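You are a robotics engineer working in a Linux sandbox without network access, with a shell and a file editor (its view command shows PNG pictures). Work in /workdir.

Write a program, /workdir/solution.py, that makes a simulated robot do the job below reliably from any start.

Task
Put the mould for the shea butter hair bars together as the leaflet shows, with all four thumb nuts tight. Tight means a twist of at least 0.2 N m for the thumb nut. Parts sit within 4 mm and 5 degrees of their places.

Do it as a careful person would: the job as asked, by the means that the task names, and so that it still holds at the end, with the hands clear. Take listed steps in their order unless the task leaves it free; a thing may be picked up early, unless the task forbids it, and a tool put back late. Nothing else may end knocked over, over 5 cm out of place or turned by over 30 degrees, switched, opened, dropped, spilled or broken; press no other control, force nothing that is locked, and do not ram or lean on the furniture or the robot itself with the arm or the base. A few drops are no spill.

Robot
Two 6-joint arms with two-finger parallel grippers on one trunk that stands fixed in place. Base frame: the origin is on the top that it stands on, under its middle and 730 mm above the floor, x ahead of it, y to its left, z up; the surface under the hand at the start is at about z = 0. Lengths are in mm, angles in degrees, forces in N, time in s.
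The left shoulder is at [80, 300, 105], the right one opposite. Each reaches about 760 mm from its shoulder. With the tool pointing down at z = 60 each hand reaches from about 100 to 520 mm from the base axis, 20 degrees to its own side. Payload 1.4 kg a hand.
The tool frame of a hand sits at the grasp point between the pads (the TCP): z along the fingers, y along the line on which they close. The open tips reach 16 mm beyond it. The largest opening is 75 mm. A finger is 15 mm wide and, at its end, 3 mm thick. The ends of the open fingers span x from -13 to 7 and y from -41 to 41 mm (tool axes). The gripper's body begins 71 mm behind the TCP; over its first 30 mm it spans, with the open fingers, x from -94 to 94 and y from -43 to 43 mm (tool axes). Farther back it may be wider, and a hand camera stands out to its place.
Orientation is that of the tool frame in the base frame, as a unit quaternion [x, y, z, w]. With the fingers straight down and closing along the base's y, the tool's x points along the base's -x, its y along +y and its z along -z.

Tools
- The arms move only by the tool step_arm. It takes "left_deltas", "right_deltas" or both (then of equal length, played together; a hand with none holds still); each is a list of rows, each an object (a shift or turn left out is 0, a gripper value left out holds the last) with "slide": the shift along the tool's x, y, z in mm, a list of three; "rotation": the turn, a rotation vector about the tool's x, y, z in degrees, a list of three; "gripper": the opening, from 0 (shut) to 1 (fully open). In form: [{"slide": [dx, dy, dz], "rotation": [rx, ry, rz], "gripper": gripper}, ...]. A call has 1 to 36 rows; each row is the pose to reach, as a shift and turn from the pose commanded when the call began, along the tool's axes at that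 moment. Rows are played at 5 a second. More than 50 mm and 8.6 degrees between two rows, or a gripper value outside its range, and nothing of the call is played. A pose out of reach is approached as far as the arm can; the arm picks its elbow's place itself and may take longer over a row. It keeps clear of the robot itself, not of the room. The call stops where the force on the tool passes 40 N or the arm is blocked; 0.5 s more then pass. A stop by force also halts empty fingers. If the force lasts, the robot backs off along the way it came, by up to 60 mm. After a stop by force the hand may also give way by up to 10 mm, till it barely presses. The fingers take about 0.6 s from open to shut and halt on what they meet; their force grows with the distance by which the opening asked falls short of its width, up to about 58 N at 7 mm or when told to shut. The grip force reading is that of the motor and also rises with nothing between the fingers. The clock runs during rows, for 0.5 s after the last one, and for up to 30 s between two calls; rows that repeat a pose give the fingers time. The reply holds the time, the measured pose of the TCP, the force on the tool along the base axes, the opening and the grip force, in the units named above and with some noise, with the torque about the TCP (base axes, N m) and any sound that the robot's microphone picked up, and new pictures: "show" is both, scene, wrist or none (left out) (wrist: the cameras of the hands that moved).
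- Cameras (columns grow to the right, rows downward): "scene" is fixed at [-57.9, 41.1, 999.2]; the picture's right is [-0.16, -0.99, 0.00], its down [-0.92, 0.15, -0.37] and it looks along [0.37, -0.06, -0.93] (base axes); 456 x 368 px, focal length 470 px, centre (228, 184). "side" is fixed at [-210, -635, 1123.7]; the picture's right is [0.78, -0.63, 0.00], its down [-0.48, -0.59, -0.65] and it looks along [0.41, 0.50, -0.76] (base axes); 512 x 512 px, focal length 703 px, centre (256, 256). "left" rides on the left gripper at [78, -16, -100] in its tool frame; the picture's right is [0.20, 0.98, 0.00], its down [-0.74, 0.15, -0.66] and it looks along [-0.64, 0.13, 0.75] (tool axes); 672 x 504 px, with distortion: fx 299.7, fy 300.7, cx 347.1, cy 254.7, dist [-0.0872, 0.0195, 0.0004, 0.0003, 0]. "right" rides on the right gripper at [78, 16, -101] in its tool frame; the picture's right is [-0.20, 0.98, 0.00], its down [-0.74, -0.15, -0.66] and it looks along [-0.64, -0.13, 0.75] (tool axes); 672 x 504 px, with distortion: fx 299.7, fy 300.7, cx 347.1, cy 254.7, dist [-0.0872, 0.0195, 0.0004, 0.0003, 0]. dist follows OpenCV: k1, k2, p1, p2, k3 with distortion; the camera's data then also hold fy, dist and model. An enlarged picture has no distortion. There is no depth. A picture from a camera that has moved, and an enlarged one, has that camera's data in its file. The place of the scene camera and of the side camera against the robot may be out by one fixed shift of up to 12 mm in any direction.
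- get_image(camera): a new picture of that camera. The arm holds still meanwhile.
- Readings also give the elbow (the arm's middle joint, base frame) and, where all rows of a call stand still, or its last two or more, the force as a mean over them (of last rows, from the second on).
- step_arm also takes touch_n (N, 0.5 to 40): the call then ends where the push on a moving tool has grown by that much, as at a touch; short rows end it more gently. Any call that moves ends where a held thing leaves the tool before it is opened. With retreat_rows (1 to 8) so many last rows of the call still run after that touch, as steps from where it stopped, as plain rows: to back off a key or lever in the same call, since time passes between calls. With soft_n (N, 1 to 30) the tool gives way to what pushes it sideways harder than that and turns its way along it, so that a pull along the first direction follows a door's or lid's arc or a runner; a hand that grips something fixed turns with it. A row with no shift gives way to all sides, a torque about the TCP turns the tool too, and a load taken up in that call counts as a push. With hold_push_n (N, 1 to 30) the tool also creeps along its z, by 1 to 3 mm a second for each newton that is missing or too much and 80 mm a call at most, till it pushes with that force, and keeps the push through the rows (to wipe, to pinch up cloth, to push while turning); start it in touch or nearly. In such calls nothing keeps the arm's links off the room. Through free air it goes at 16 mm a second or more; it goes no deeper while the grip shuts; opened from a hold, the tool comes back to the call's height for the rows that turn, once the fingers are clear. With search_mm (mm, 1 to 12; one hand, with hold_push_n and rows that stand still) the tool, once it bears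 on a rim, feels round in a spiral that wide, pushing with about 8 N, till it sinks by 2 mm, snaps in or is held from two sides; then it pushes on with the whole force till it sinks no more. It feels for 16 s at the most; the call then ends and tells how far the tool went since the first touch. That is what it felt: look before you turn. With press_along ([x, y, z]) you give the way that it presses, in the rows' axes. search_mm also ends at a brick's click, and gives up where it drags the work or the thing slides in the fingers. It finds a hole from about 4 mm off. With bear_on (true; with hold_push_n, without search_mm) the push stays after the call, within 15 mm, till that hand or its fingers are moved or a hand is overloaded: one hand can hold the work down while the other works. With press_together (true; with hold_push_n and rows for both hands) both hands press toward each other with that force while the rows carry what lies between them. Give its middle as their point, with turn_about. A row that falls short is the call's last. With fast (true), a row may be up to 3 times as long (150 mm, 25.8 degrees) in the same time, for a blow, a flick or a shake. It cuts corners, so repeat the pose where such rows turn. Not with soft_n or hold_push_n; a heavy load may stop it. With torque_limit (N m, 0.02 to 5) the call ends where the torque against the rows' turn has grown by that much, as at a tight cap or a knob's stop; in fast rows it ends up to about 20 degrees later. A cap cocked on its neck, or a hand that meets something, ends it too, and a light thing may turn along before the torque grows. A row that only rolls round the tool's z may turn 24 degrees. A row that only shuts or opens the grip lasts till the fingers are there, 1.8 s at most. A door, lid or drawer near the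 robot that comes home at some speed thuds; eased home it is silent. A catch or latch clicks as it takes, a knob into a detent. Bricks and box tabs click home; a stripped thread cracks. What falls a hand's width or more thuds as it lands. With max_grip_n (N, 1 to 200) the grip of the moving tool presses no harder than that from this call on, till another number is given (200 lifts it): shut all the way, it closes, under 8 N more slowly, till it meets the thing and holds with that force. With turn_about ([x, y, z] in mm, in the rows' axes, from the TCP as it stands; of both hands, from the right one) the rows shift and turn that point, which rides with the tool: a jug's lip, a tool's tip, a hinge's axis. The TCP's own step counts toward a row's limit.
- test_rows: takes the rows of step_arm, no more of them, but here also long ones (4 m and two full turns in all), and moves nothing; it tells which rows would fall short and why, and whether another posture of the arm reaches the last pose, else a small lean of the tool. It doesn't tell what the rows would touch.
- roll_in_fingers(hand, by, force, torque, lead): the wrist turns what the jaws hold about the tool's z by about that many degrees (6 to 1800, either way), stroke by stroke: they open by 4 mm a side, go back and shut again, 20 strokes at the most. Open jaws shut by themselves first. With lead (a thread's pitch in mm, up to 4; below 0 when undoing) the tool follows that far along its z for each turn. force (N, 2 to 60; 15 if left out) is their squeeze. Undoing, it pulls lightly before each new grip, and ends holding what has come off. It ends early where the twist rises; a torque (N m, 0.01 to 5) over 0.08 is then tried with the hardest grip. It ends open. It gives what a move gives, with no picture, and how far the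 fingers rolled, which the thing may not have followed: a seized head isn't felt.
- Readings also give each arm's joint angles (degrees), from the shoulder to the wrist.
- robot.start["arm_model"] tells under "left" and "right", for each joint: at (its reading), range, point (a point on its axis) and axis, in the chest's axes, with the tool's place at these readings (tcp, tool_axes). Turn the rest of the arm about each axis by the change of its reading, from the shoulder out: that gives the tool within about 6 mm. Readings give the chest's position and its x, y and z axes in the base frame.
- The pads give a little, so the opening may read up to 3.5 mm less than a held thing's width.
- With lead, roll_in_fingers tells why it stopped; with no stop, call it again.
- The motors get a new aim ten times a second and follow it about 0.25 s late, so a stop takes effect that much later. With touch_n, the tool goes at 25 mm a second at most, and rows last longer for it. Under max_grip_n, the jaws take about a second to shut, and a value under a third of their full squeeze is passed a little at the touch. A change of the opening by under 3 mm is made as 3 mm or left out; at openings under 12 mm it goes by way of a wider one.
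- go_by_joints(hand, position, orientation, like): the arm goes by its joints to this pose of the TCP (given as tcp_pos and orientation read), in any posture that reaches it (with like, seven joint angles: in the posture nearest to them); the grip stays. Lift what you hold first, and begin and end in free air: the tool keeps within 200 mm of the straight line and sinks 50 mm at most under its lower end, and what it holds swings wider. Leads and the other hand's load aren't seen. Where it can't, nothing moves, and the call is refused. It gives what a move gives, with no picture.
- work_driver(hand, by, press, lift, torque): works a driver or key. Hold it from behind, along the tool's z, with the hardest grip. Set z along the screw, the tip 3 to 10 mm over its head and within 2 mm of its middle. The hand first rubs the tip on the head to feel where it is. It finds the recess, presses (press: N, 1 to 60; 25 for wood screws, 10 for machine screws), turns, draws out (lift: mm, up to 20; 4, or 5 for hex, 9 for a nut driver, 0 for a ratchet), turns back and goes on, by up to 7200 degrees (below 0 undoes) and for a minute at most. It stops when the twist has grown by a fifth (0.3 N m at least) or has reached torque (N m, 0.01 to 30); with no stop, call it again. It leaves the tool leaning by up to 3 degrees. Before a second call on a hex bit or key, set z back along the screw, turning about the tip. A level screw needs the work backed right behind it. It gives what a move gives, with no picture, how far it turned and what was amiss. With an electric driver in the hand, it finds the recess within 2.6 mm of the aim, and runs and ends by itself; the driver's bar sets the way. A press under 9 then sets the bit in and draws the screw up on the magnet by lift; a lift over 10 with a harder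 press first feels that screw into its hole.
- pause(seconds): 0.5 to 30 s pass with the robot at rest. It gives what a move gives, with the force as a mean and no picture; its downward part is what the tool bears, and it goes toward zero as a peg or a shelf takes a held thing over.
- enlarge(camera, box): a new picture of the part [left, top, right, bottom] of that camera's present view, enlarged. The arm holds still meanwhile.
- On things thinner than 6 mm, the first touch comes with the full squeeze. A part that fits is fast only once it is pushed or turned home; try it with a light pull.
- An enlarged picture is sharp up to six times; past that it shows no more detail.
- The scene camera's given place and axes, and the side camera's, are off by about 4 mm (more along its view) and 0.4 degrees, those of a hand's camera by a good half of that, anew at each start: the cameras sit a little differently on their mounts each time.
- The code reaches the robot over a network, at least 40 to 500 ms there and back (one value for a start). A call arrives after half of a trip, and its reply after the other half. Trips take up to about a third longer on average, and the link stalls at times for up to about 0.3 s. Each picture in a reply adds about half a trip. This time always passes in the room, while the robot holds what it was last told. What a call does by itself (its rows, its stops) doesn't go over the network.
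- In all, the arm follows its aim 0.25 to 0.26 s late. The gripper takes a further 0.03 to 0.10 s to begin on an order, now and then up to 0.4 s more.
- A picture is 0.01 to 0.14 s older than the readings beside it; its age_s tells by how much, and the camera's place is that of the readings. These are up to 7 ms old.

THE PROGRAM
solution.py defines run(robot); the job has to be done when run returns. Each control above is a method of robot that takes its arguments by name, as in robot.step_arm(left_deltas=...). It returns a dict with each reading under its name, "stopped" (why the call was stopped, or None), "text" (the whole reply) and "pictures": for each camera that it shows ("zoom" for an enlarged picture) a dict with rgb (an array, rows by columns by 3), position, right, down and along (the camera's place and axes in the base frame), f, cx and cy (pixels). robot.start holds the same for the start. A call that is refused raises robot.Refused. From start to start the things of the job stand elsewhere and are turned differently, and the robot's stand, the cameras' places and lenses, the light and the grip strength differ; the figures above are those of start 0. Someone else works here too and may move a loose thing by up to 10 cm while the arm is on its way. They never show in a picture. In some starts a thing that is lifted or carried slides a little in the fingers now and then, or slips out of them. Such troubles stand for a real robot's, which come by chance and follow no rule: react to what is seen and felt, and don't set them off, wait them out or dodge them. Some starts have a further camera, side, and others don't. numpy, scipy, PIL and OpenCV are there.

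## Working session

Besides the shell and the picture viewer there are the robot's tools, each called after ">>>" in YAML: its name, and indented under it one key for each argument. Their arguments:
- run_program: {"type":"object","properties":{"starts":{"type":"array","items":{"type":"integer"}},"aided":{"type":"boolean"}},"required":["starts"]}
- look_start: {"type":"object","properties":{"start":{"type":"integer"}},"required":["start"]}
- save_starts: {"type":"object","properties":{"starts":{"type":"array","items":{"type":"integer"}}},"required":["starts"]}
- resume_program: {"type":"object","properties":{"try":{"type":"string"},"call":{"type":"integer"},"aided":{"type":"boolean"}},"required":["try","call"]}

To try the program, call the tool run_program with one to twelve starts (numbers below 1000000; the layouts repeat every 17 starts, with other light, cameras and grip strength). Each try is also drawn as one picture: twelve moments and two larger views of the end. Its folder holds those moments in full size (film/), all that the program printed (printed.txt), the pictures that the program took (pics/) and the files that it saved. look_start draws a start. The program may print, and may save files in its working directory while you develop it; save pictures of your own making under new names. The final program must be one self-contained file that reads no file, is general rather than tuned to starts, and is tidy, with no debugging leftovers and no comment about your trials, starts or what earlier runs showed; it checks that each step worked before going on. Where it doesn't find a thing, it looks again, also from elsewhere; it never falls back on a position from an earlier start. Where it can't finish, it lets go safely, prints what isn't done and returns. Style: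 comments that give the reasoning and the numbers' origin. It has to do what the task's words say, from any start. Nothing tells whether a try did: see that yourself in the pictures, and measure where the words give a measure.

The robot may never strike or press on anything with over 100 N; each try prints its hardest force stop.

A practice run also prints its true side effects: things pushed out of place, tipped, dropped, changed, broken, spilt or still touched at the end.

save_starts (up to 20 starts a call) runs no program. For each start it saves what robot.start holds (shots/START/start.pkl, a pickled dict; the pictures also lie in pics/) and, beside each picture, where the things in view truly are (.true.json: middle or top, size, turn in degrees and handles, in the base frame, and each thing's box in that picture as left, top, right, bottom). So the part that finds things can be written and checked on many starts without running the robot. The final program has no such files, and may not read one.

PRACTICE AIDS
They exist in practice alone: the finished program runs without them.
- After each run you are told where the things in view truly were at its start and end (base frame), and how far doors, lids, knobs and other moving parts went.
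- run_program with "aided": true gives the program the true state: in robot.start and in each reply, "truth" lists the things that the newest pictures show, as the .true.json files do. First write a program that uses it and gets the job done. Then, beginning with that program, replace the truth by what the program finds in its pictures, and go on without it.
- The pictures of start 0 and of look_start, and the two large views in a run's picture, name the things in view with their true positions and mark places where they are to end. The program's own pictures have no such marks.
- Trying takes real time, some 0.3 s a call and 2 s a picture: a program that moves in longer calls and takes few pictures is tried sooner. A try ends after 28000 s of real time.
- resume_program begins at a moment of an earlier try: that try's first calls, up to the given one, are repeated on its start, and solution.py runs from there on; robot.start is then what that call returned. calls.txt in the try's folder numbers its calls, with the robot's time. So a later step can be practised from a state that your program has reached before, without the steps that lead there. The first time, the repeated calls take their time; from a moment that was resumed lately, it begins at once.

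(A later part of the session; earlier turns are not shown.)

```bash
cd /workdir; cat src/h_survey.py
```

```text
# ----------------------------------------------------------------------------------------------
# The bench: the things on it, and looking for them.
# ----------------------------------------------------------------------------------------------
TABLE = (-120, -800), (760, 950)                  # the corners of all that the arms could reach
BACK = (380, -800), (760, 950)                    # an easel cannot stand nearer, among the arms and the work
IN_RACK = [0.8, 0.4, 0.2, 1.2, 0.2, 0.4]          # a part's play in its slot
# Bearing and radius of the hands while the fixed cameras look. Behind the robot they hide least; what they do
# hide shows in one of the other stances.
STANCES = [(140, 400), (95, 240), (30, 200)]
# Points that span the room over the base in which the parts go in.
WORK_ROOM = np.array(list(itertools.product((-120, 0, 120), (-75, 0, 75), (0, 130))))


class Bench:
    def __init__(self, robot):
        self.robot, self.world = robot, World()
        self.arms = [Arm(robot, self.world, name) for name in ("left", "right")]
        self.cameras = {name: Frame(self.world, None, camera_pose(picture), [8, 8, 10, 0.45, 0.45, 0.45])
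                        for name, picture in robot.start["pictures"].items() if name in ("scene", "side")}
        self.leaflets = [Thing(self.world, "leaflet") for _ in range(2)]    # another job's leaflet stands beside ours
        self.block, self.base = Thing(self.world, "block"), Thing(self.world, "base")
        self.parts = [Thing(self.world, kind) for kind, _ in RACK]
        for part, (_, slot) in zip(self.parts, RACK):
            part.put(self.block, slot, IN_RACK)
        self.parts += [Thing(self.world, kind) for kind in ["wall"] * 2 + ["bar"] * 2 + ["nut"] * 4]
        self.overview, self.watched = None, None
        self.lost = {}     # the last pose of each part that has fallen or been moved, until it is found again
        self.empty = []    # points round which a hand's camera has looked for it in vain

    def riders(self, thing):
        return [part for part in self.parts if part.parent is thing]

    def free_places(self, kind):
        taken_places = [part.local[:2, 3] for part in self.riders(self.base) if part.kind == kind]
        return [P for P in STEPS[kind] if all(np.linalg.norm(P[:2, 3] - there) > 15 for there in taken_places)]

    def missing(self):
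        return [t for t in [self.block, self.base] + self.parts if not t.known and t.parent is None]

    def rise(self, arm):
        """Lifts a hand, with what it holds, to the height for carrying."""
        arm.regain()
        room = Room(arm)
        if room.clearance(arm.q, arm.opening)[2] < CARRY_HEIGHT - 12:
            arm.go(room.column(arm.tool.pose(), arm.opening))

    def travel(self, arm, goal, opening=None):
        self.rise(arm)
        arm.go(Room(arm).way(goal, max(arm.opening, opening or 0)), opening=opening)

    def other(self, arm):
        return self.arms[arm is self.arms[0]]

    def withdraw(self, arm, goal):
        """Sends an arm to wait in this posture, with its fingers nearly shut. Returns whether it had to move."""
        away = np.abs(goal - arm.q).max() > 8
        if away:
            self.travel(arm, goal, 14)
        return away

    def lookout(self, arm):
        """A posture from which a hand's camera overlooks the mould while the other arm works there. The working
        hand's own camera sees too little of the base, past the part that it holds, to judge how far off it is."""
        room, middle, lens = Room(arm, planning=True), self.base.middle(), arm.first_view

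        def costs(q):
            cameras, balls = arm.tool_at(q) @ arm.camera.local, arm.balls(q, 0)[0]
            seen = apply(inverse(cameras), apply(self.base.pose(), WORK_ROOM))
            # The shut fingers stand in the picture like a roof, with its ridge 60 px above the middle.
            across, down = np.moveaxis(lens.project(seen) - lens.centre, -1, 0)
            unseen = np.max([abs(across) - 295, abs(down) - 225, np.minimum(down + 75, 175) - abs(across)], (0, 2))
            rays, links = middle - cameras[:, :3, 3], balls[:, -LINK_BALLS:] - cameras[:, None, :3, 3]
            far = np.linalg.norm(rays, axis=1)
            in_sight = np.einsum("nij,nj->ni", links, rays / far[:, None]) > 0.85 * np.linalg.norm(links, axis=2)
            things, own, height = room.clearance(q, 0)
            to_mould, to_other = [np.linalg.norm(balls[..., :2] - point, axis=2).min(1)
                                  for point in (middle[:2], self.other(arm).kinematics.base)]
            faults = (np.maximum(unseen, 0) / 60 + in_sight.any(1) + ramp(things, 70, 0) * 3 + ramp(own, 30, 0)
                      + ramp(height, 150, 0) * 6 + ramp(arm.leeway(q), 8, 0) + ramp(to_mould, 300, 0) ** 2 * 6
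                      + ramp(to_other, 570, 300) ** 2 * 3 + ramp(-rays[:, 2] / far, 0.45, 0) ** 2 * 4)
            return 10 * faults + (far / 500) ** 2 + (((q - arm.aside(30)) / 200) ** 2).sum(1)

        tries, spread = arm.aside(30)[None], np.array([45, 20, 20, 30, 40, 70])
        for count in (1500, 1500, 1000, 600, 400):
            tries = np.repeat(tries, count // len(tries), 0)
            tries = arm.within_range(tries + spread * self.world.random.normal(size=tries.shape))
            tries, spread = tries[np.argsort(costs(tries))[:20]], spread / 2
        return tries[0]

    def choose_posts(self):
        """Chooses where each arm waits, anew if the mould has been moved."""
        if self.watched is None or max(gap(self.watched, self.base.pose())) > 25:
            self.watched = self.base.pose()
            for arm in self.arms:
                arm.post = self.lookout(arm)

    def park(self):
        """The first move, made before anything is known: up and inward, which is away from all that stands here."""
        for arm in self.arms:
            arm.regain()
            arm.go([np.r_[arm.drawn_in(arm.q[0] * arm.kinematics.signs[0])[:5], arm.q[5]], arm.aside(STANCES[0][0])])

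    def find_missing(self, view, low, high):
        for thing in self.missing():
            if thing in self.lost:
                self.find_lost(view, thing, low, high)
            else:
                find(self.world, view, thing, self.riders(thing), low, high)
        TRACE("view", self, view, "find")  # DBG

    def survey(self):
        """Looks for all that is not known: with the fixed cameras first, then with each hand's all round its arm."""
        for stance in STANCES:
            for arm in self.arms:
                self.withdraw(arm, arm.aside(*stance))
            for name, camera in self.cameras.items():
                view = whole_view(self.robot, name, camera)
                if self.overview is None:
                    self.overview = view
                    for leaflet in self.leaflets:
                        find(self.world, view, leaflet, [], *BACK, LEAFLET_SLOPE)
                        leaflet.known &= leaflet.pose()[0, 2] < -0.7    # a leaflet faces the robot
                else:
                    measure(self.world, view, self.world.present())
                self.find_missing(view, *TABLE)
                if not self.missing():
                    return
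        for arm, other in (self.arms, self.arms[::-1]):
            self.withdraw(other, other.aside())
            for bearing in math.copysign(1, arm.kinematics.base[1]) * np.arange(-60, 101, 40):
                turned = flat_pose(*arm.kinematics.base, 0, bearing)
                self.travel(arm, arm.posture(turned @ pose((210, 0, 160), (0, 178, 0))))
                view, middle = self.look(arm), apply(turned, (320, 0, 0))[:2]
                self.find_missing(view, middle - 240, middle + 240)
                if not self.missing():
                    return
        raise Hopeless("not found: " + ", ".join(NAMES[t.kind] for t in self.missing()))

    def look_at_load(self, arm, view):
        """If what a hand holds has slid in the fingers, takes that in."""
        world, part = self.world, arm.held
        saved, before = world.save(), part.local
        part.loosen([6, 0, 6, 0, 6, 0], parents_axes=True)
        measure(world, view, [part])
        distance, angle = gap(before, part.local)
        TRACE("say", f"in hand {distance:.1f} mm {angle:.1f} deg, match {part.match:.2f}")  # DBG
        if not part.agrees() or (distance < 2 and angle < (5 if part.kind == "nut" else 2)):    # within the noise
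            world.restore(saved)
        part.loosen([0.3, 0.02, 0.3, 0.02, 0.3, 0.02], parents_axes=True)

    def look(self, arm):
        """Measures all that a hand's camera shows."""
        view = arm.view()
        if arm.held:
            self.look_at_load(arm, view)
        measure(self.world, view, [t for t in self.world.present() if t.kind != "leaflet"])
        TRACE("view", self, view, arm.name)  # DBG
        return view

    def sight(self, arm, thing, surely_in_view=True):
        """Measures a thing with a hand's camera. If it does not show there or close by, it has to be looked for;
        the base or the block within the 100 mm that someone may have moved it, and half its length."""
        view = self.look(arm)
        if most_agree(thing.family()) or not (surely_in_view or thing.in_view()):
            return
        loose = thing.parent or thing
        loose.shove(8, 5)
        measure(self.world, view, loose.family())
        TRACE("view", self, view, "again")  # DBG
        if most_agree(thing.family()):
            return
        if loose in self.parts or most_agree(loose.family()):
            self.lose(thing)
            raise Trouble(f"the {NAMES[thing.kind]} is not where it was")
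        middle = loose.middle()[:2]
        find(self.world, view, loose, self.riders(loose), middle - 150, middle + 150)
        TRACE("view", self, view, "refind")  # DBG
        raise Trouble(f"the {NAMES[loose.kind]} is not where it was")

    def check(self, arm, part):
        """Measures the mould and a part on or over it with the cameras of both hands. Returns whether one picture
        shows both where they are thought to be: only that proves how they stand to each other."""
        watcher, mould = self.other(arm), [t for t in self.base.family() if t is not part]
        own = arm.view()
        if arm.held:
            self.look_at_load(arm, own)
        watched = watcher.view(apply(self.base.pose(), WORK_ROOM))
        watcher.tool.loosen([2, 2, 2, 0.4, 0.4, 0.4])
        saved = self.world.save()
        for doubt in (0, 1):
            arm.tool.loosen(doubt * np.array([8, 8, 8, 1.5, 1.5, 1.5]))
            self.base.shove(4 * doubt, 2 * doubt)
            seen = []
            for view in (watched, own):
                measure(self.world, view, mould + [part])
                TRACE("view", self, view, "own" if view is own else "watch")  # DBG
                seen.append((most_agree(mould), part.agrees()))
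            if (True, True) in seen:
                return True
            self.world.restore(saved)
        if not seen[0][0]:
            self.sight(watcher, self.base)
        return False

    def lose(self, part):
        """Gives up what was known of a part's place, so that it is looked for."""
        part.put(None, part.pose())
        part.known, self.lost[part] = False, part.pose()

    def level_under(self, point):
        return max([0] + [bed.shape.size[2] for bed in (self.block, self.base)
                          if (np.abs(apply(inverse(bed.pose()), point)[:2]) < bed.shape.size[:2] / 2).all()])

    def find_lost(self, view, part, low, high):
        """Searches a picture for a part that may have fallen: in the block's slots, in its places on the base,
        and standing, leaning or lying on the table or on either of those two, which are about 15 mm high."""
        kind, swept, known, part.known = part.kind, [], part.known, False
        for level, roll in itertools.product((0, 15), (0, 45, 90)):
            for score, T in sweep(self.world, view, kind, shifted(at_rest(kind, roll), level * UP), low, high):
                off = self.level_under(apply(T, part.shape.middle)) - level
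                if abs(off) < 3:
                    swept.append((score, shifted(T, off * UP)))
        slots = [slot for other, slot in RACK if part.shape.size[1] < SHAPES[other].size[1] + 1]
        homes = [self.block.pose() @ slot for slot in slots] + [self.base.pose() @ P for P in self.free_places(kind)]
        beneath = [self.block, self.base] + [t for t in self.riders(self.base) if t.kind != kind]

        def possible(T):
            return ((T[:2, 3] > low).all() and (T[:2, 3] < high).all() and not taken(self.world, view, T, part.shape, beneath)
                    and all(np.linalg.norm(T[:2, 3] - point[:2]) > 60 for point in self.empty))

        guesses = [T for _, T in sorted(swept, key=lambda guess: -guess[0]) if possible(T)][:8] + list(filter(possible, homes))
        part.known = known
        return choose(self.world, view, part, [P for T in guesses for P in look_alikes(part, T, self.lost[part][:3, 0])])

    def vantage(self, point, face, sides):
        """An arm and a posture for a steep view of a point of the table: from none of these sides, and not edge-on
        to a face with this normal."""
        # The first of these has the point in the middle of the picture and clear of the fingers.
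        offsets, options = [(50, 0, -150), (50, 100, -170), (50, -100, -170), (150, 0, -170), (60, 0, -240)], []
        for arm, offset in itertools.product(self.arms, offsets):
            tools = shifted(GRASPS["nut"].poses[::2], point) @ pose(offset)
            q, room = arm.posture(tools), Room(arm, planning=True)
            rays = (tools @ arm.camera.local)[:, :3, 3] - point
            rays /= np.linalg.norm(rays, axis=1)[:, None]
            costs = (room.strain(q, FULLY_OPEN) + 6 * ramp(rays[:, 2], 0.9, 0.6) + 5 * ramp(np.abs(rays @ face), 0.35, 0.1)
                     + sum(8 * ramp(rays @ side, 0.7, 1) for side in sides) + 3 * (offset != offsets[0]))
            options += [(costs[i] + CARRY_HEIGHT - min(CARRY_HEIGHT, room.clearance(q[i], FULLY_OPEN)[2]), arm, q[i], rays[i])
                        for i, in cheapest(costs, 30)]
        if not options:
            raise Hopeless("a part has gone out of reach")
        return min(options, key=lambda option: option[0])[1:]

    def close_in(self, part):
        """Looks round where a lost part is thought to be, until views from two sides agree on how it lies."""
        T, sides, blank = part.pose(), [], 0
        while len(sides) < 6 and blank < 3:
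            point = apply(T, part.shape.middle) * (1, 1, 0)
            arm, q, side = self.vantage(point, UP if part.kind == "nut" else T[:3, 1], sides)
            sides.append(side)
            self.withdraw(self.other(arm), self.other(arm).post)
            self.travel(arm, q, FULLY_OPEN)
            view = self.look(arm)
            if part.known and not part.in_view():
                continue
            kept = self.find_lost(view, part, point[:2] - 170, point[:2] + 170)
            if part.known:
                TRACE("view", self, view, "find")  # DBG
                view = arm.view(apply(part.pose(), hull_points(part.shape)))
                kept &= choose(self.world, view, part, look_alikes(part, part.pose(), self.lost[part][:3, 0]))
                TRACE("view", self, view, "find")  # DBG
            TRACE("say", f"close in {part.kind} known {part.known} kept {kept} at {part.middle()} up {part.pose()[:3, 2].round(2).tolist()} y {part.pose()[:3, 1].round(2).tolist()}")  # DBG
            if kept:
                return True
            T, blank = (part.pose(), blank) if part.known else (T, blank + 1)
        self.empty.append(point)
        part.known = False
        return False

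    def hunt(self, part):
        """Finds a lost part: round where it was last, or else all over the bench."""
        if not self.empty and self.close_in(part):
            return
        self.survey()
        if not self.close_in(part):
            raise Trouble(f"what looked like the {NAMES[part.kind]} from afar is not it")
```

```bash
cd /workdir; cat src/d_world.py
```

```text
# ----------------------------------------------------------------------------------------------
# What is known: every pose with its uncertainty, in one Kalman filter that each picture improves.
# A spread is the standard deviation along and about a frame's own x, y and z.
# ----------------------------------------------------------------------------------------------
def own_motion(T):
    """What a mm along and a degree about each axis of a frame at T do: shift at the base's origin, turn in radians."""
    turn = math.radians(1) * T[:3, :3]
    return np.block([[T[:3, :3], skew(T[:3, 3]) @ turn], [np.zeros((3, 3)), turn]])


class Frame:
    """A pose relative to a parent frame (None: the base frame), with six slots in the filter."""

    def __init__(self, world, parent, local, spread):
        self.world, self.parent, self.local = world, parent, local
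        self.slots = world.enrol(self, spread)

    def pose(self):
        return self.local if self.parent is None else self.parent.pose() @ self.local

    def motion(self):
        """How the frame moves per unit of each slot."""
        G = np.zeros((6, len(self.world.doubt))) if self.parent is None else self.parent.motion()
        G[:, self.slots] += own_motion(self.pose())
        return G

    def state(self):
        return self.parent, self.local

    def correct(self, state, by):
        self.parent, self.local = state[0], state[1] @ pose(by[:3], by[3:]) if by.any() else state[1]

    def put(self, parent, local, spread=np.zeros(6)):
        """Starts afresh from this pose."""
        self.parent, self.local = parent, local
        self.world.doubt[self.slots, :] = self.world.doubt[:, self.slots] = 0
        self.loosen(spread)

    def loosen(self, spread, parents_axes=False):
        axes = self.local[:3, :3].T if parents_axes else np.eye(3)
        root = block_diag(axes, axes) * spread
        self.world.doubt[self.slots, self.slots] += root @ root.T


class Thing(Frame):
    def __init__(self, world, kind):
        super().__init__(world, None, np.eye(4), np.zeros(6))
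        self.kind, self.shape = kind, SHAPES[kind]
        self.known = False
        self.count, self.match, self.fill = 0, 0.0, 0.0    # in the last picture: edge points, edges and colour found
        self.evidence = 0.0                                # the edges found there less those missed
        world.things.append(self)

    def middle(self):
        return apply(self.pose(), self.shape.middle)

    def family(self):
        """The thing and all that rides on it."""
        return [self] + [t for t in self.world.present() if t.parent is self]

    def lie(self, T, spread, spread_yaw):
        """Starts afresh at rest on the table, where it can only shift and turn in the table's plane."""
        self.put(None, T)
        self.shove(spread, spread_yaw)
        self.loosen([0.1, 0.1, 0.1, 0.03, 0.03, 0.03])
        self.known = True

    def shove(self, spread, spread_yaw):
        """Allows for its having been pushed about on the table."""
        self.loosen([spread, spread, 0, 0, 0, spread_yaw], parents_axes=True)

    def turn_round(self):
        """Takes the thing to be turned by half a turn about its own z."""
        signs = np.array([-1, -1, 1, -1, -1, 1])
        self.local = self.local @ flat_pose(0, 0, 0, 180)
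        self.world.doubt[self.slots, :] *= signs[:, None]
        self.world.doubt[:, self.slots] *= signs

    def in_view(self):
        return self.count >= 12

    def agrees(self):
        """Where a thing truly is, most of its edges and its colour show; beside it, few do. Bright metal may
        mirror another colour, so nearly all of many edges will do too."""
        return self.in_view() and (self.match > 0.42 and self.fill > 0.45 or self.match > 0.8 and self.count > 30)


def most_agree(things):
    """What rides on a thing may hide most of it, so the greater part of all their edges decides."""
    return 2 * sum(t.count for t in things if t.agrees()) > sum(t.count for t in things if t.in_view())


class World:
    def __init__(self):
        self.doubt = np.zeros((0, 0))    # the covariance of all slots
        self.members, self.things, self.arms = [], [], []
        self.random = np.random.default_rng(0)

    def enrol(self, member, spread):
        first = len(self.doubt)
        self.doubt = block_diag(self.doubt, np.diag(np.square(spread)))
        self.members.append(member)
        return slice(first, len(self.doubt))

    def present(self):
        return [t for t in self.things if t.known]

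    def save(self):
        return [m.state() for m in self.members], self.doubt.copy()

    def restore(self, saved, by=None):
        """Goes back to a saved state, corrected by so much in each slot."""
        self.doubt = saved[1].copy()
        by = np.zeros(len(self.doubt)) if by is None else by
        for member, state in zip(self.members, saved[0]):
            member.correct(state, by[member.slots])

    def hidden(self, view, points):
        """Which points (base frame) some thing or arm hides from this view."""
        eye = view.camera.pose()[:3, 3]
        out = np.zeros(len(points), bool)
        for thing in self.present():
            back = inverse(thing.pose())
            near, there = apply(back, eye), apply(back, points)
            maybe = np.flatnonzero(~out & blocked(near, there, thing.shape.bounds[None]))
            if len(maybe):
                out[maybe] = blocked(near, there[maybe], thing.shape.solids)
        for arm in self.arms:
            out[~out] = arm.hides(view.camera, points[~out])
        return out


class Marks:
    """The edge points and the coloured spots of some things that a view should show. Spots have edge -1."""

    def __init__(self, world, view, things):
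        self.view, self.things = view, things
        camera, rows = view.camera.pose(), []
        for i, thing in enumerate(things):
            T = thing.pose()
            eye = apply(inverse(T), camera[:3, 3])
            place, way, normal, outline, edge = outline_points(thing.shape, eye, view.focal[0])
            spots, faces = thing.shape.spots.transpose(1, 0, 2)
            facing = np.flatnonzero(((eye - spots) * faces).sum(1) > 0.2 * np.linalg.norm(eye - spots, axis=1))
            facing = facing[::len(facing) // 70 + 1]
            place, normal = np.vstack([place, spots[facing]]), np.vstack([normal, faces[facing]])
            way, outline = np.vstack([way, faces[facing]]), np.r_[outline, np.zeros(len(facing), bool)]
            keep = view.shows(apply(inverse(camera) @ T, place))
            parts = (np.full(len(place), i), place, way @ T[:3, :3].T, outline,
                     np.r_[edge + 1000 * i, np.full(len(facing), -1)], apply(T, place + 0.25 * normal))
            rows.append([part[keep] for part in parts])
        *parts, lifted = [np.concatenate(part) for part in zip(*rows)]
        keep = ~world.hidden(view, lifted)
        self.owner, self.place, way, self.outline, self.edge = [part[keep] for part in parts]
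        self.on_edge = self.edge >= 0
        self.update()
        self.lens = view.lens(self.seen) @ camera[:3, :3].T
        along = np.einsum("nij,nj->ni", self.lens, way)
        self.across = np.c_[-along[:, 1], along[:, 0]] / np.maximum(np.linalg.norm(along, axis=1), 1e-9)[:, None]
        _, group, sizes = np.unique(self.edge, return_inverse=True, return_counts=True)
        self.fellows = sizes[group]    # how many points share each point's edge

    def update(self):
        poses = np.array([t.pose() for t in self.things])[self.owner]
        self.where = np.einsum("nij,nj->ni", poses[:, :3, :3], self.place) + poses[:, :3, 3]
        self.seen = apply(inverse(self.view.camera.pose()), self.where)
        self.pixels = self.view.project(self.seen)

    def slopes(self):
        """How each point moves in the picture (2) per unit of each slot."""
        rows = np.concatenate([self.lens, cross(self.where[:, None], self.lens)], 2)
        own = self.view.camera.motion()
        out = np.zeros(rows.shape[:2] + own.shape[1:])
        for i in np.unique(self.owner):
            out[self.owner == i] = rows[self.owner == i] @ (self.things[i].motion() - own)
        return out

    def worth(self):
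        """An edge point's say in a score. Long edges still match when a thing is off along them, so count less."""
        return self.on_edge * np.where(self.outline, 1, 0.5) / np.sqrt(np.maximum(self.fellows / 3, 1))

    def find_edges(self, reach):
        """Across each point, the three strongest edges within reach pixels: offsets and strengths (0 to 1)."""
        view, step = self.view, 0.5
        t = np.arange(-reach - 1.5, reach + 1.6, step)
        line = self.pixels[:, None] + t[:, None] * self.across[:, None]
        side = np.c_[-self.across[:, 1], self.across[:, 0]][:, None]
        profile = sum(view.read(view.smooth, line + s * side) for s in (-1.3, 0, 1.3)) @ OPPONENT / 3
        slope = np.linalg.norm(profile[:, 2:] - profile[:, :-2], axis=2) / (2 * step)
        a, b, c = slope[:, :-2], slope[:, 1:-1], slope[:, 2:]
        offset = t[2:-2] + step * np.clip((c - a) / np.maximum(2 * (2 * b - a - c), 1e-6), -0.5, 0.5)
        contrast = b / (profile[:, 2:-2, 0] + 40)
        strength = ((b > a) & (b >= c) & self.on_edge[:, None]) * contrast ** 2 / (contrast ** 2 + CONTRAST ** 2)
        best = np.argsort(-strength * contrast, axis=1)[:, :3]
        return np.take_along_axis(offset, best, 1), np.take_along_axis(strength, best, 1)


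def search(world, view, things):
    """Tries thousands of the errors that the filter still allows, from coarse to fine, and returns the one
    that lays the things' edges and colours best on the picture."""
    marks = Marks(world, view, things)
    if marks.on_edge.sum() < 8:
        return np.zeros(len(world.doubt))
    colours = sorted({t.shape.colour for t in things})
    worth = marks.worth() / marks.worth().sum() + 0.3 * ~marks.on_edge / max(1, (~marks.on_edge).sum())
    some = np.flatnonzero(world.random.random(len(worth)) < 300 * worth)
    worth = np.maximum(worth[some], 1 / 300).astype(np.float32)
    layer = np.where(marks.on_edge, direction_bin(marks.across),
                     DIRECTIONS + np.array([colours.index(t.shape.colour) for t in things])[marks.owner])[some]
    slopes = marks.slopes()[some].reshape(2 * len(some), -1)
    # The few combinations of errors that move the points most, each scaled to one standard deviation.
    used = np.flatnonzero(np.abs(slopes).max(0) > 1e-9)
    sizes, ways = np.linalg.eigh(world.doubt[np.ix_(used, used)])
    sizes, ways = sizes[sizes > 1e-9], ways[:, sizes > 1e-9]
    root = world.doubt[:, used] @ ways / np.sqrt(sizes)
    effects = slopes @ root
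    squares, modes = np.linalg.eigh(effects.T @ effects / len(some))
    moves = np.sqrt(squares[::-1][:np.clip((squares > 0.6 ** 2).sum(), 1, 9)])
    basis = root @ modes[:, ::-1][:, :len(moves)]
    shifts, origin = (slopes @ basis).T.astype(np.float32), marks.pixels[some].astype(np.float32)
    tries, reach = 1.2 * world.random.normal(size=(2000 if moves[0] > 4 else 700, len(moves))), max(1.5, moves[0] / 4)
    while True:
        maps = view.maps(colours, reach)
        for _ in range(2):
            pixels = origin + (tries.astype(np.float32) @ shifts).reshape(len(tries), -1, 2)
            best = tries[np.argsort(0.002 * (tries ** 2).sum(1) - look_up(maps, layer, pixels) @ worth)[:50]]
            jitter = world.random.normal(size=(600, len(moves))) * np.minimum(0.6, 0.6 * reach / moves)
            tries = np.vstack([best, np.repeat(best, 12, 0) + jitter])
        if reach <= 1.5:
            return basis @ best[0]
        reach = max(1.5, reach / 1.8)


def fit(world, view, things, by):
    """From the correction by on, pulls the things' edges onto the picture's and updates the filter."""
    saved = world.save()
    doubt = saved[1]
    world.restore(saved, by)
    for reach in (5.0, 3.0, 2.0):
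        marks = Marks(world, view, things)
        if marks.on_edge.sum() < 8:
            world.restore(saved)
            return
        offsets, strengths = marks.find_edges(reach)
        origin = marks.pixels
        # The points of one edge share its faults (0.2 px, 0.1 mm), so a long edge counts as no more than two.
        shared = 0.2 ** 2 + (0.1 * view.focal[0] / marks.seen[:, 2]) ** 2
        variance = (0.4 ** 2 + marks.fellows / 2 * shared) * np.where(marks.outline, 1, 2)
        J = np.einsum("ni,nij->nj", marks.across, marks.slopes())
        used = np.flatnonzero(np.abs(J).max(0) > 1e-9)
        J, block = J[:, used], doubt[np.ix_(used, used)]
        for width in reach * np.array([0.5, 0.35, 0.25]):
            misses = offsets - ((marks.pixels - origin) * marks.across).sum(1)[:, None]
            shares = strengths * np.exp(-0.5 * (misses / width) ** 2)
            shares /= shares.sum(1)[:, None] + 0.15    # the rest goes to "no edge here"
            weight = shares.sum(1) / (variance + 0.3 * width ** 2)
            miss = (shares * misses).sum(1) / np.maximum(shares.sum(1), 1e-9)
            H = J.T @ (weight[:, None] * J)
            gain = np.linalg.solve(np.eye(len(used)) + block @ H, doubt[used]).T
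            by = gain @ (J.T @ (weight * miss) + H @ by[used])
            world.restore(saved, by)
            marks.update()
    after = doubt - gain @ H @ doubt[used]
    world.doubt = (after + after.T) / 2


def judge(world, view, things):
    """Notes for each thing how much of it is in view, and how much of its edges and colour the picture has."""
    marks = Marks(world, view, things)
    found, worth = np.zeros(len(marks.owner)), marks.worth()
    if len(found):
        offsets, strengths = marks.find_edges(2.0)
        slack = 1.0 + 0.3 * view.focal[0] / marks.seen[:, 2:]    # 1 px and 0.3 mm
        found = (ramp(strengths, 0.15, 0.5) * (np.abs(offsets) < slack)).max(1)
    for i, thing in enumerate(things):
        edges, spots = (marks.owner == i) & marks.on_edge, (marks.owner == i) & ~marks.on_edge
        thing.count = int(edges.sum())
        thing.match = found[edges] @ worth[edges] / max(worth[edges].sum(), 1e-9)
        thing.evidence, thing.fill = (2 * found[edges] - 1) @ worth[edges], 1.0
        if spots.sum() > 3:
            thing.fill = float(view.read(view.likeness(thing.shape.colour), marks.pixels[None, spots]).mean())
    marks.found = found  # DBG
    view.marks = marks  # DBG


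def measure(world, view, things):
    """Improves the filter with those of the things that the picture shows where they are thought to be."""
    judge(world, view, things)
    view.all = things  # DBG
    things = [t for t in things if t.count]
    saved = world.save()
    for _ in range(3):
        if not things:
            return
        fit(world, view, things, search(world, view, things))
        judge(world, view, things)
        good = [t for t in things if t.agrees()]
        if len(good) == sum(t.in_view() for t in things) and good:
            return
        world.restore(saved)
        things = good
    for thing in things:
        thing.count = 0
```

```bash
cd /workdir; sed -n 1,340p src/i_job.py
```

```text
# ----------------------------------------------------------------------------------------------
# The job.
# ----------------------------------------------------------------------------------------------
# The height at which a part meets what guides it, and the turns that leave it the same.
ENTRY = {"wall": STUD_TOP, "end": RIM, "long": RIM, "cross": RIM, "bar": STUD_TOP, "nut": STUD_TOP}
GUIDES = {"end": "wall", "long": "end", "cross": "wall"}
TURNS = {"wall": [0], "end": [0], "long": [0, 180], "cross": [0, 180], "bar": [0, 180], "nut": range(0, 360, 20)}
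NUT_OPENING = NUT[0] + 18
NUT_GRASP = GRASPS["nut"].poses[GRASPS["nut"].final][0]
HOVER = 7.0                # a move ends up to 3 mm low
# The cost of putting a part down and taking it again; the thinner it is, the less surely it stands by itself.
SECOND_GRASP = {"wall": 6, "end": 14, "long": 40, "cross": 40, "bar": 6, "nut": 6}
# The studs and grooves take a part that is up to 1.4 mm off. Where it does not go in, these aims are tried in turn.
AIMS = [(0, 0), (0, 0), (0, 1.2), (0, -1.2), (1.4, 0), (-1.4, 0)]


def turned(kind, place):
    """All poses of a part that fill this place."""
    return np.array([place @ flat_pose(0, 0, 0, yaw) for yaw in TURNS[kind]])


class Job(Bench):
    def __init__(self, robot):
        super().__init__(robot)
        self.errand = None     # the place that the part in hand is to go to
        self.on_stud = None    # the place of a held nut that has been turned on its stud, until a pull has tested it
        self.turning = None    # the arm and the nut, while that is on its thread but not yet tight
        self.put_down = []     # the parts that have been put on the table, each time anew
        self.shunned = {}      # extra costs of the grasps, by part and arm

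    def seat(self, kind, place):
        """Where a part ends. One that goes into grooves is lined up with them, as their walls have play."""
        guides = [part for part in self.riders(self.base) if part.kind == GUIDES.get(kind)]
        if guides:
            notches = np.vstack([apply(inverse(place) @ guide.local, guide.shape.notches) for guide in guides])
            first, last = sorted(notches[np.abs(notches[:, 1]) < 10], key=lambda notch: notch[0])
            middle, way = (first + last) / 2, last - first
            place = place @ flat_pose(middle[0], middle[1], 0, math.degrees(math.atan2(way[1], way[0])))
        return self.base.pose() @ place

    def put_costs(self, arm, kind, place):
        """For each grasp, the cost of putting a part in this place with it."""
        grasps, loose = GRASPS[kind], [part for part in self.parts if part.kind == kind and part.parent is None]
        tools, costs = (self.base.pose() @ turned(kind, place))[:, None] @ grasps.poses[grasps.final], np.full(len(grasps.poses), np.inf)
        costs[grasps.final] = Room(arm, loose, False, True).costs(grasps.width, tools, ENTRY[kind] + HOVER - place[2, 3]).min(0)
        if kind == "nut":    # the wrist rolls by 240 degrees at most; shorter strokes make slow work
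            stroke = 2 * len(self.strokes(Room(arm, loose + self.base.family(), False, True), place, NUT_GRASP)[0])
            costs += ((240 - stroke) / 50) ** 2 if stroke >= 50 else np.inf
        return costs

    def take_costs(self, arm, part):
        grasps = grasps_for(part)
        costs = Room(arm, [part], planning=True).costs(grasps.width, part.pose() @ grasps.poses, grasps.rises)
        return costs + grasps.costs + self.shunned.get((part, arm, grasps), 0)

    def plan(self, parts):
        """Which of these like parts to take next, the arm and grasp for it, and its place; or else a spot on the table
        from where it can be taken better. All are weighed together, so that the last one fits too."""
        kind = parts[0].kind
        places, grasps = self.free_places(kind), GRASPS[kind]
        # Costs by part or place, by arm and by grasp.
        take = np.array([[self.take_costs(arm, part) for arm in self.arms] for part in parts])
        put = np.array([[self.put_costs(arm, kind, place) for arm in self.arms] for place in places])
        direct = take[:, None] + put
        again = SECOND_GRASP[kind] * 4.0 ** np.array([self.put_down.count(part) for part in parts])
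        twice = (take + again[:, None, None])[:, None] + (put + grasps.costs).min((1, 2))[:, None, None]
        least = np.minimum(direct, twice).min((2, 3)).clip(0, 999)
        order = min(itertools.permutations(range(len(places)), len(parts)), key=lambda o: least[range(len(o)), o].sum())
        i, j = min(enumerate(order), key=lambda pair: least[pair])
        part, costs, spots = parts[i], np.array([direct[i, j], twice[i, j]]), None
        for margin in (6, 0):
            for way, a, g in cheapest(costs, 60):
                arm, spot = self.arms[a], None
                if not self.within_reach(arm, part, g, margin):
                    continue
                if way:
                    spots, onward = self.spots(part, put[j]) if spots is None else (spots, onward)
                    there = onward + Room(arm, [part], planning=True).costs(grasps.width, spots @ grasps.poses[g], 20)
                    if not np.isfinite(there).any():
                        continue
                    spot = spots[np.argmin(there)]
                TRACE("say", f"plan {kind} {arm.name} cost {costs[way, a, g]:.1f} spot {way} margin {margin} grasp {grasps.poses[g][:3, 3]} {grasps.poses[g][:3, 2]}")  # DBG
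                return part, arm, g, places[j], spot
        raise Trouble(f"no hand can bring the {kind} to its place")

    def within_reach(self, arm, part, g, margin):
        """Near the arm's own foot, asks the robot whether it would go to this grasp and margin mm further in."""
        grasps, room = grasps_for(part), Room(arm, [part], planning=True)
        T = part.pose() @ grasps.poses[g]
        inward = (*arm.kinematics.base, T[2, 3]) - T[:3, 3]
        if np.linalg.norm(inward) > 220:
            return True
        self.withdraw(self.other(arm), self.other(arm).post)
        opening, near = room.opening_for(grasps.width, T), shifted(T, grasps.rises[g] * UP)
        low = arm.posture(np.array([near, T, shifted(T, margin * unit(inward)), shifted(near, margin * unit(inward))]))
        return arm.allowed([*room.column(near, opening)[::-1], *low], opening)

    def spots(self, part, put):
        """Poses for a part on the table, 30 mm from all known things and where the first picture shows it bare,
        and the cost of going on from each, given that of placing it with each arm and grasp."""
        grid = itertools.product(range(130, 460, 30), self.base.middle()[1] + np.arange(-420, 421, 30), range(0, 360, 20))
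        poses = np.array([flat_pose(x, y, 0, yaw) for x, y, yaw in grid])
        poses = poses[self.world.random.permutation(len(poses))[:2000]]
        footprints = apply(poses, np.unique(hull_points(part.shape) * (1, 1, 0), axis=0))
        seen = apply(inverse(self.overview.camera.pose()), footprints)
        edges, shrink = self.overview.maps([], 8)
        busy = look_up((edges.max(0)[None], shrink), 0, self.overview.project(seen)).max(1)
        bare = self.overview.shows(seen, 10).all(1) & (busy < 0.15)
        poses = poses[bare & (Room(self.arms[0], [part], planning=True).distances(footprints).min(1) > 30)][:150]
        grasps, onward = GRASPS[part.kind], np.full(len(poses), np.inf)
        for arm, costs in zip(self.arms, put + grasps.costs):
            for g in np.argsort(costs)[:10]:
                take = Room(arm, [part], loaded=False, planning=True).costs(grasps.width, poses @ grasps.poses[g], grasps.rises[g])
                onward = np.minimum(onward, take + costs[g])
        return poses, onward

    def steer(self, arm, point, shift, yaw):
        """Shifts a point that rides with the hand a little, level, and turns it. The wrist's joints do it finest."""
        J = jacobian(arm.links, point)[[0, 1, 5], 3:] * np.c_[[1, 1, 2]]
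        arm.nudge(np.r_[0, 0, 0, np.linalg.solve(J.T @ J + 0.02 * np.eye(3), J.T @ (*shift[:2], 2 * yaw))])

    def descend(self, arm, T, opening):
        """From the height for carrying straight down to a tool pose."""
        above = [q for q in Room(arm).column(T, opening) if arm.tool_at(q)[2, 3] < arm.tool.pose()[2, 3] - 10]
        goal = arm.posture(T)
        if arm.leeway(goal) < 0.5:
            raise Trouble(f"out of the {arm.name} arm's reach")
        arm.go([*above[::-1], goal], 20)

    def pick(self, arm, part, g):
        grasps, name = grasps_for(part), NAMES[part.kind]
        grasp = grasps.poses[g]
        near = shifted(grasp, grasps.rises[g] * grasps.up)
        opening = Room(arm, [part]).opening_for(grasps.width, part.pose() @ (near if grasps.flat else grasp))
        slack = (opening - grasps.width) / 2
        self.travel(arm, Room(arm).column(part.pose() @ near, opening)[-1], opening)
        self.sight(arm, part, surely_in_view=False)
        for _ in range(4):
            self.descend(arm, part.pose() @ near, opening)
            self.sight(arm, part)
            miss = inverse(part.pose() @ near) @ arm.tool.pose()
            TRACE("say", f"near {miss[:3, 3]} {turn_of(miss)}")  # DBG
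            if abs(miss[1, 3]) < max(slack - 1.5, 2) and np.linalg.norm(miss[:3, 3]) < 6:
                break
        arm.straight(part.pose() @ grasp, 8, free=not grasps.flat)
        for _ in range(3):
            self.sight(arm, part)
            goal, tool = part.pose() @ grasp, arm.tool.pose()
            miss, turn = goal[:3, 3] - tool[:3, 3], turn_of(goal @ inverse(tool))
            TRACE("say", f"at grasp {miss} {turn}")  # DBG
            if miss[2] < -5:
                raise Trouble(f"the fingers did not get down beside the {name}")
            if abs(miss @ tool[:3, 1]) < 1.3 and np.linalg.norm(miss[:2]) < 2.5 and abs(turn[2]) < 1.5:
                break
            self.steer(arm, tool[:3, 3], miss, turn[2])
        if grasps.flat:    # 3 mm past the touch, so that the soft wrist sets both fingertips down
            arm.straight(shifted(part.pose() @ grasp, -4.5 * UP), 3, free=False)
        self.seize(arm, part, grasps, g)
        self.draw_out(arm, 16)

    def seize(self, arm, part, grasps, g):
        """Shuts the fingers on a part; on the edges of a flat one with 20 N, which will not buckle it."""
        local, opening, grasp = inverse(arm.tool.pose()) @ part.pose(), arm.opening, grasps.poses[g]
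        arm.grip(0, 20 if grasps.flat else 200)
        arm.least = max(0.8, grasps.width - 4)    # the pads give by up to 3.5
        if not arm.least < arm.opening < grasps.width + 2:
            width = arm.opening
            arm.grip(opening)
            raise Trouble(f"the fingers shut to {width:.1f} mm on the {NAMES[part.kind]}")
        if part.parent is self.block:
            self.block.shove(1, 0.5)
        # The jaws have squared the part and brought it to their middle.
        across, middle = local[:3, :3] @ grasp[:3, 1], apply(local, grasp[:3, 3])
        part.put(arm.tool, pose(middle * (1, 0, 1), np.degrees(np.cross(across, (0, 1, 0)))) @ shifted(local, -middle))
        part.loosen([0.7, 0.25, 0.7, 0.25, 0.7, 0.25], parents_axes=True)
        arm.held = part

    def draw_out(self, arm, least):
        """Lifts a held part straight up by at least so much, and out of the mould's studs and grooves if it is in them."""
        part = arm.held
        inside = (np.abs(apply(inverse(self.base.pose()), part.middle())[:2]) < np.array(PLATE[:2]) / 2).all()
        rise = max(least, inside * (ENTRY[part.kind] + HOVER - self.height_of(part)))
        if rise > 3:
            arm.straight(shifted(arm.tool.pose(), rise * UP), 6, free=False)

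    def bring(self, arm, poses, rise):
        """Carries the held part to above the best of these poses, and returns that one's number."""
        self.rise(arm)
        tools = np.array(poses) @ inverse(arm.held.local)
        costs = Room(arm, loaded=False).costs(arm.held.shape.size[1], tools, rise).clip(0, 99) - arm.leeway(arm.posture(tools)) / 100
        best = int(np.argmin(costs))
        entry = shifted(poses[best], (rise - HOVER) * UP) @ inverse(arm.held.local)
        self.travel(arm, Room(arm).column(entry, arm.opening)[-1])
        return best

    def let_go(self, arm):
        """Opens the fingers and lifts them clear of the part."""
        part, arm.held = arm.held, None
        arm.grip(Room(arm, [part]).opening_for(part.shape.size[1], arm.tool.pose()))
        arm.go(Room(arm).column(arm.tool.pose(), arm.opening)[:2], 10, free=False)

    def set_down(self, arm, spot):
        part = arm.held
        self.bring(arm, [spot], 20)
        self.look(arm)
        self.descend(arm, shifted(spot, 12 * UP) @ inverse(part.local), arm.opening)
        self.look(arm)
        arm.straight(shifted(spot, -1.5 * UP) @ inverse(part.local), 5, free=False)
        part.lie(flat_pose(*part.pose()[:2, 3], 0, yaw_of(part.pose())), 2, 2)
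        self.put_down.append(part)
        self.let_go(arm)
        self.sight(arm, part)

    def check_held(self, arm):
        if not self.check(arm, arm.held):
            raise Trouble(f"the {arm.held.kind} does not show over the mould")

    def shoulder(self, arm, q, T):
        """The turn of the joints by which the shoulder alone lifts a part by 1 mm, and the shift that goes with it.
        With the other joints stuck in their friction, that is the straightest short move the arm can make."""
        shift = jacobian(arm.chain(q), T[:3, 3])[:3, 1]
        return np.eye(6)[1] / shift[2], shift / shift[2]

    def line_up(self, arm, place, aim):
        """Brings the held part to where the shoulder alone will lower it into its guides."""
        part, half = arm.held, arm.held.shape.size[0] / 2
        for _ in range(7):
            goal = shifted(self.seat(part.kind, place), (ENTRY[part.kind] - place[2, 3]) * UP) @ pose((*aim, 0))
            T, q = part.pose(), arm.posture(goal @ inverse(part.local))
            height = T[2, 3] - goal[2, 3]
            lift, shift = self.shoulder(arm, arm.q, T)
            landing = arm.tool_at(arm.q - height * lift) @ part.local
            miss, turn = goal[:3, 3] - landing[:3, 3], turn_of(goal @ inverse(landing))
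            yaw = 0 if part.kind == "nut" else turn[2]
            worst = np.linalg.norm(miss[:2]) + half * abs(math.radians(yaw))
            TRACE("say", f"line up {miss} {turn} height {height:.1f} worst {worst:.2f} leeway {arm.leeway(q):.1f}")  # DBG
            if worst > 5 or not 2.5 < height < 12 or np.linalg.norm(turn[:2]) > 2:
                if arm.leeway(q) < -1:
                    raise Trouble(f"the {part.kind} cannot be held straight over its place")
                arm.go([q + HOVER * self.shoulder(arm, q, goal)[0]], 12)
            elif worst > 0.9:
                self.steer(arm, T[:3, 3], miss, yaw)
            else:
                return
            self.check_held(arm)

    def height_of(self, part):
        """Of the highest point of a part's underside over the base."""
        T = inverse(self.base.pose()) @ part.pose()
        return T[2, 3] + abs(T[2, 0]) * part.shape.size[0] / 2

    def insert(self, arm, place):
        part, kind = arm.held, arm.held.kind
        options = turned(kind, place)
        if kind == "nut":
            options = self.arc(arm, part, shifted(place, (STUD_TOP - place[2, 3]) * UP), inverse(part.local))[0][4:5]
            options[:, 2, 3] = place[2, 3]
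        place = options[self.bring(arm, self.base.pose() @ options, ENTRY[kind] - place[2, 3] + HOVER)]
        self.check_held(arm)
        for aim in AIMS:
            self.line_up(arm, place, aim)
            lift = self.shoulder(arm, arm.q, part.pose())[0]
            arm.go([arm.q - (self.height_of(part) - ENTRY[kind] + 8) * lift], 4, free=False)
            self.base.shove(0.3, 0.15)
            self.check_held(arm)
            TRACE("say", f"dipped {self.height_of(part) - ENTRY[kind]:.1f} {(inverse(self.seat(kind, place)) @ part.pose())[:3, 3]}")  # DBG
            if kind == "nut":
                if self.catch_thread(arm, place):
                    return self.screw(arm, part, firm=False)
            elif self.height_of(part) < ENTRY[kind] - 2.8:    # one that has met the rim is seen within 1 mm of it
                return self.lower(arm, place)
            else:
                arm.go([arm.q + HOVER * lift], 5, free=False)
            self.check_held(arm)
        raise Trouble(f"the {kind} does not go in")

    def lower(self, arm, place):
        """Lowers a part that is in its guides to its seat, lets go of it and checks that it sits there."""
        part, kind = arm.held, arm.held.kind
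        for press in (1, 3, 6):
            arm.straight(shifted(self.seat(kind, place), -press * UP) @ inverse(part.local), 7, free=False)
            self.base.shove(1, 0.5)
            self.check_held(arm)
            TRACE("say", f"lowered {(inverse(self.seat(kind, place)) @ part.pose())[:3, 3]} {self.height_of(part) - place[2, 3]:.1f}")  # DBG
            if self.height_of(part) < place[2, 3] + 2.5:
                break
        held_at = inverse(self.base.pose()) @ part.pose()
        seated = inverse(self.base.pose()) @ self.seat(kind, place)
        part.put(self.base, seated, [0.7, 0.6, 2, 0.7, 1, 0.4])
        self.let_go(arm)
        self.base.shove(1, 0.5)
        for local, spread in ((seated, [0.7, 0.6, 2, 0.7, 1, 0.4]), (held_at, [3, 3, 5, 3, 4, 2]), (held_at, [10] * 6)):
            part.put(self.base, local, spread)
            part.known = self.check(arm, part)
            if part.known:
                break
        miss = inverse(place) @ part.local
        TRACE("say", f"placed {miss[:3, 3]} {turn_of(miss)} match {part.match:.2f}")  # DBG
        distance, angle = gap(seated, part.local)
        if not part.known or distance > 3 or angle > 4:
            self.lose(part)
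            raise Trouble(f"the {kind} does not sit in its place")
        part.put(self.base, place @ flat_pose(*miss[:2, 3], 0, yaw_of(miss)), [0.4, 0.3, 0.1, 0.3, 0.05, 0.2])

    def strokes(self, room, at, grasp):
        """The longest clockwise turn that a hand with this grasp can give a nut at this pose on the base: the
        nut's poses, 2 degrees apart, and the arm's postures."""
        poses = np.array([at @ flat_pose(0, 0, 0, -yaw) for yaw in range(0, 720, 2)])
        q = room.arm.posture(self.base.pose() @ poses @ grasp)
        fit = room.arm.leeway(q) > 4
        fit[fit] = room.strain(q[fit], NUT_OPENING) < 12
        run = max(np.split(np.arange(len(fit)), np.flatnonzero(~fit)), key=len)[1:]
        return poses[run], q[run]

    def arc(self, arm, nut, at, grasp):
        """That turn as things stand, and the number of the posture in it that the arm is nearest to."""
        poses, q = self.strokes(Room(arm, [nut, *self.base.family()]), at, grasp)
        if len(q) < 20:
            raise Trouble(f"the {arm.name} hand has no room to turn the nut")
        return poses, q, int(np.argmin(np.abs(q[:, 5] - arm.q[5])))

    def catch_thread(self, arm, place):
        """Turns the held nut while pressing it on the stud, then pulls at it lightly. Returns whether it stays."""
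        nut = arm.held
        _, q, here = self.arc(arm, nut, shifted(place, (STUD_TOP - 7 - place[2, 3]) * UP), inverse(nut.local))
        self.on_stud = place
        arm.follow([*q[here + 1::3], q[-1]], free=False)
        self.base.shove(1, 0.5)
        self.check(arm, nut)
        TRACE("say", f"turned {(inverse(self.base.pose() @ place) @ nut.pose())[:3, 3]} lag {q[-1] - arm.q}")  # DBG
        if self.stays(arm):
            return True
        arm.follow(q[::-4] + (7 + HOVER) * self.shoulder(arm, arm.q, nut.pose())[0])
        return False

    def stays(self, arm):
        """Pulls lightly at a held nut that may be on its thread, and returns whether it is."""
        nut = arm.held
```

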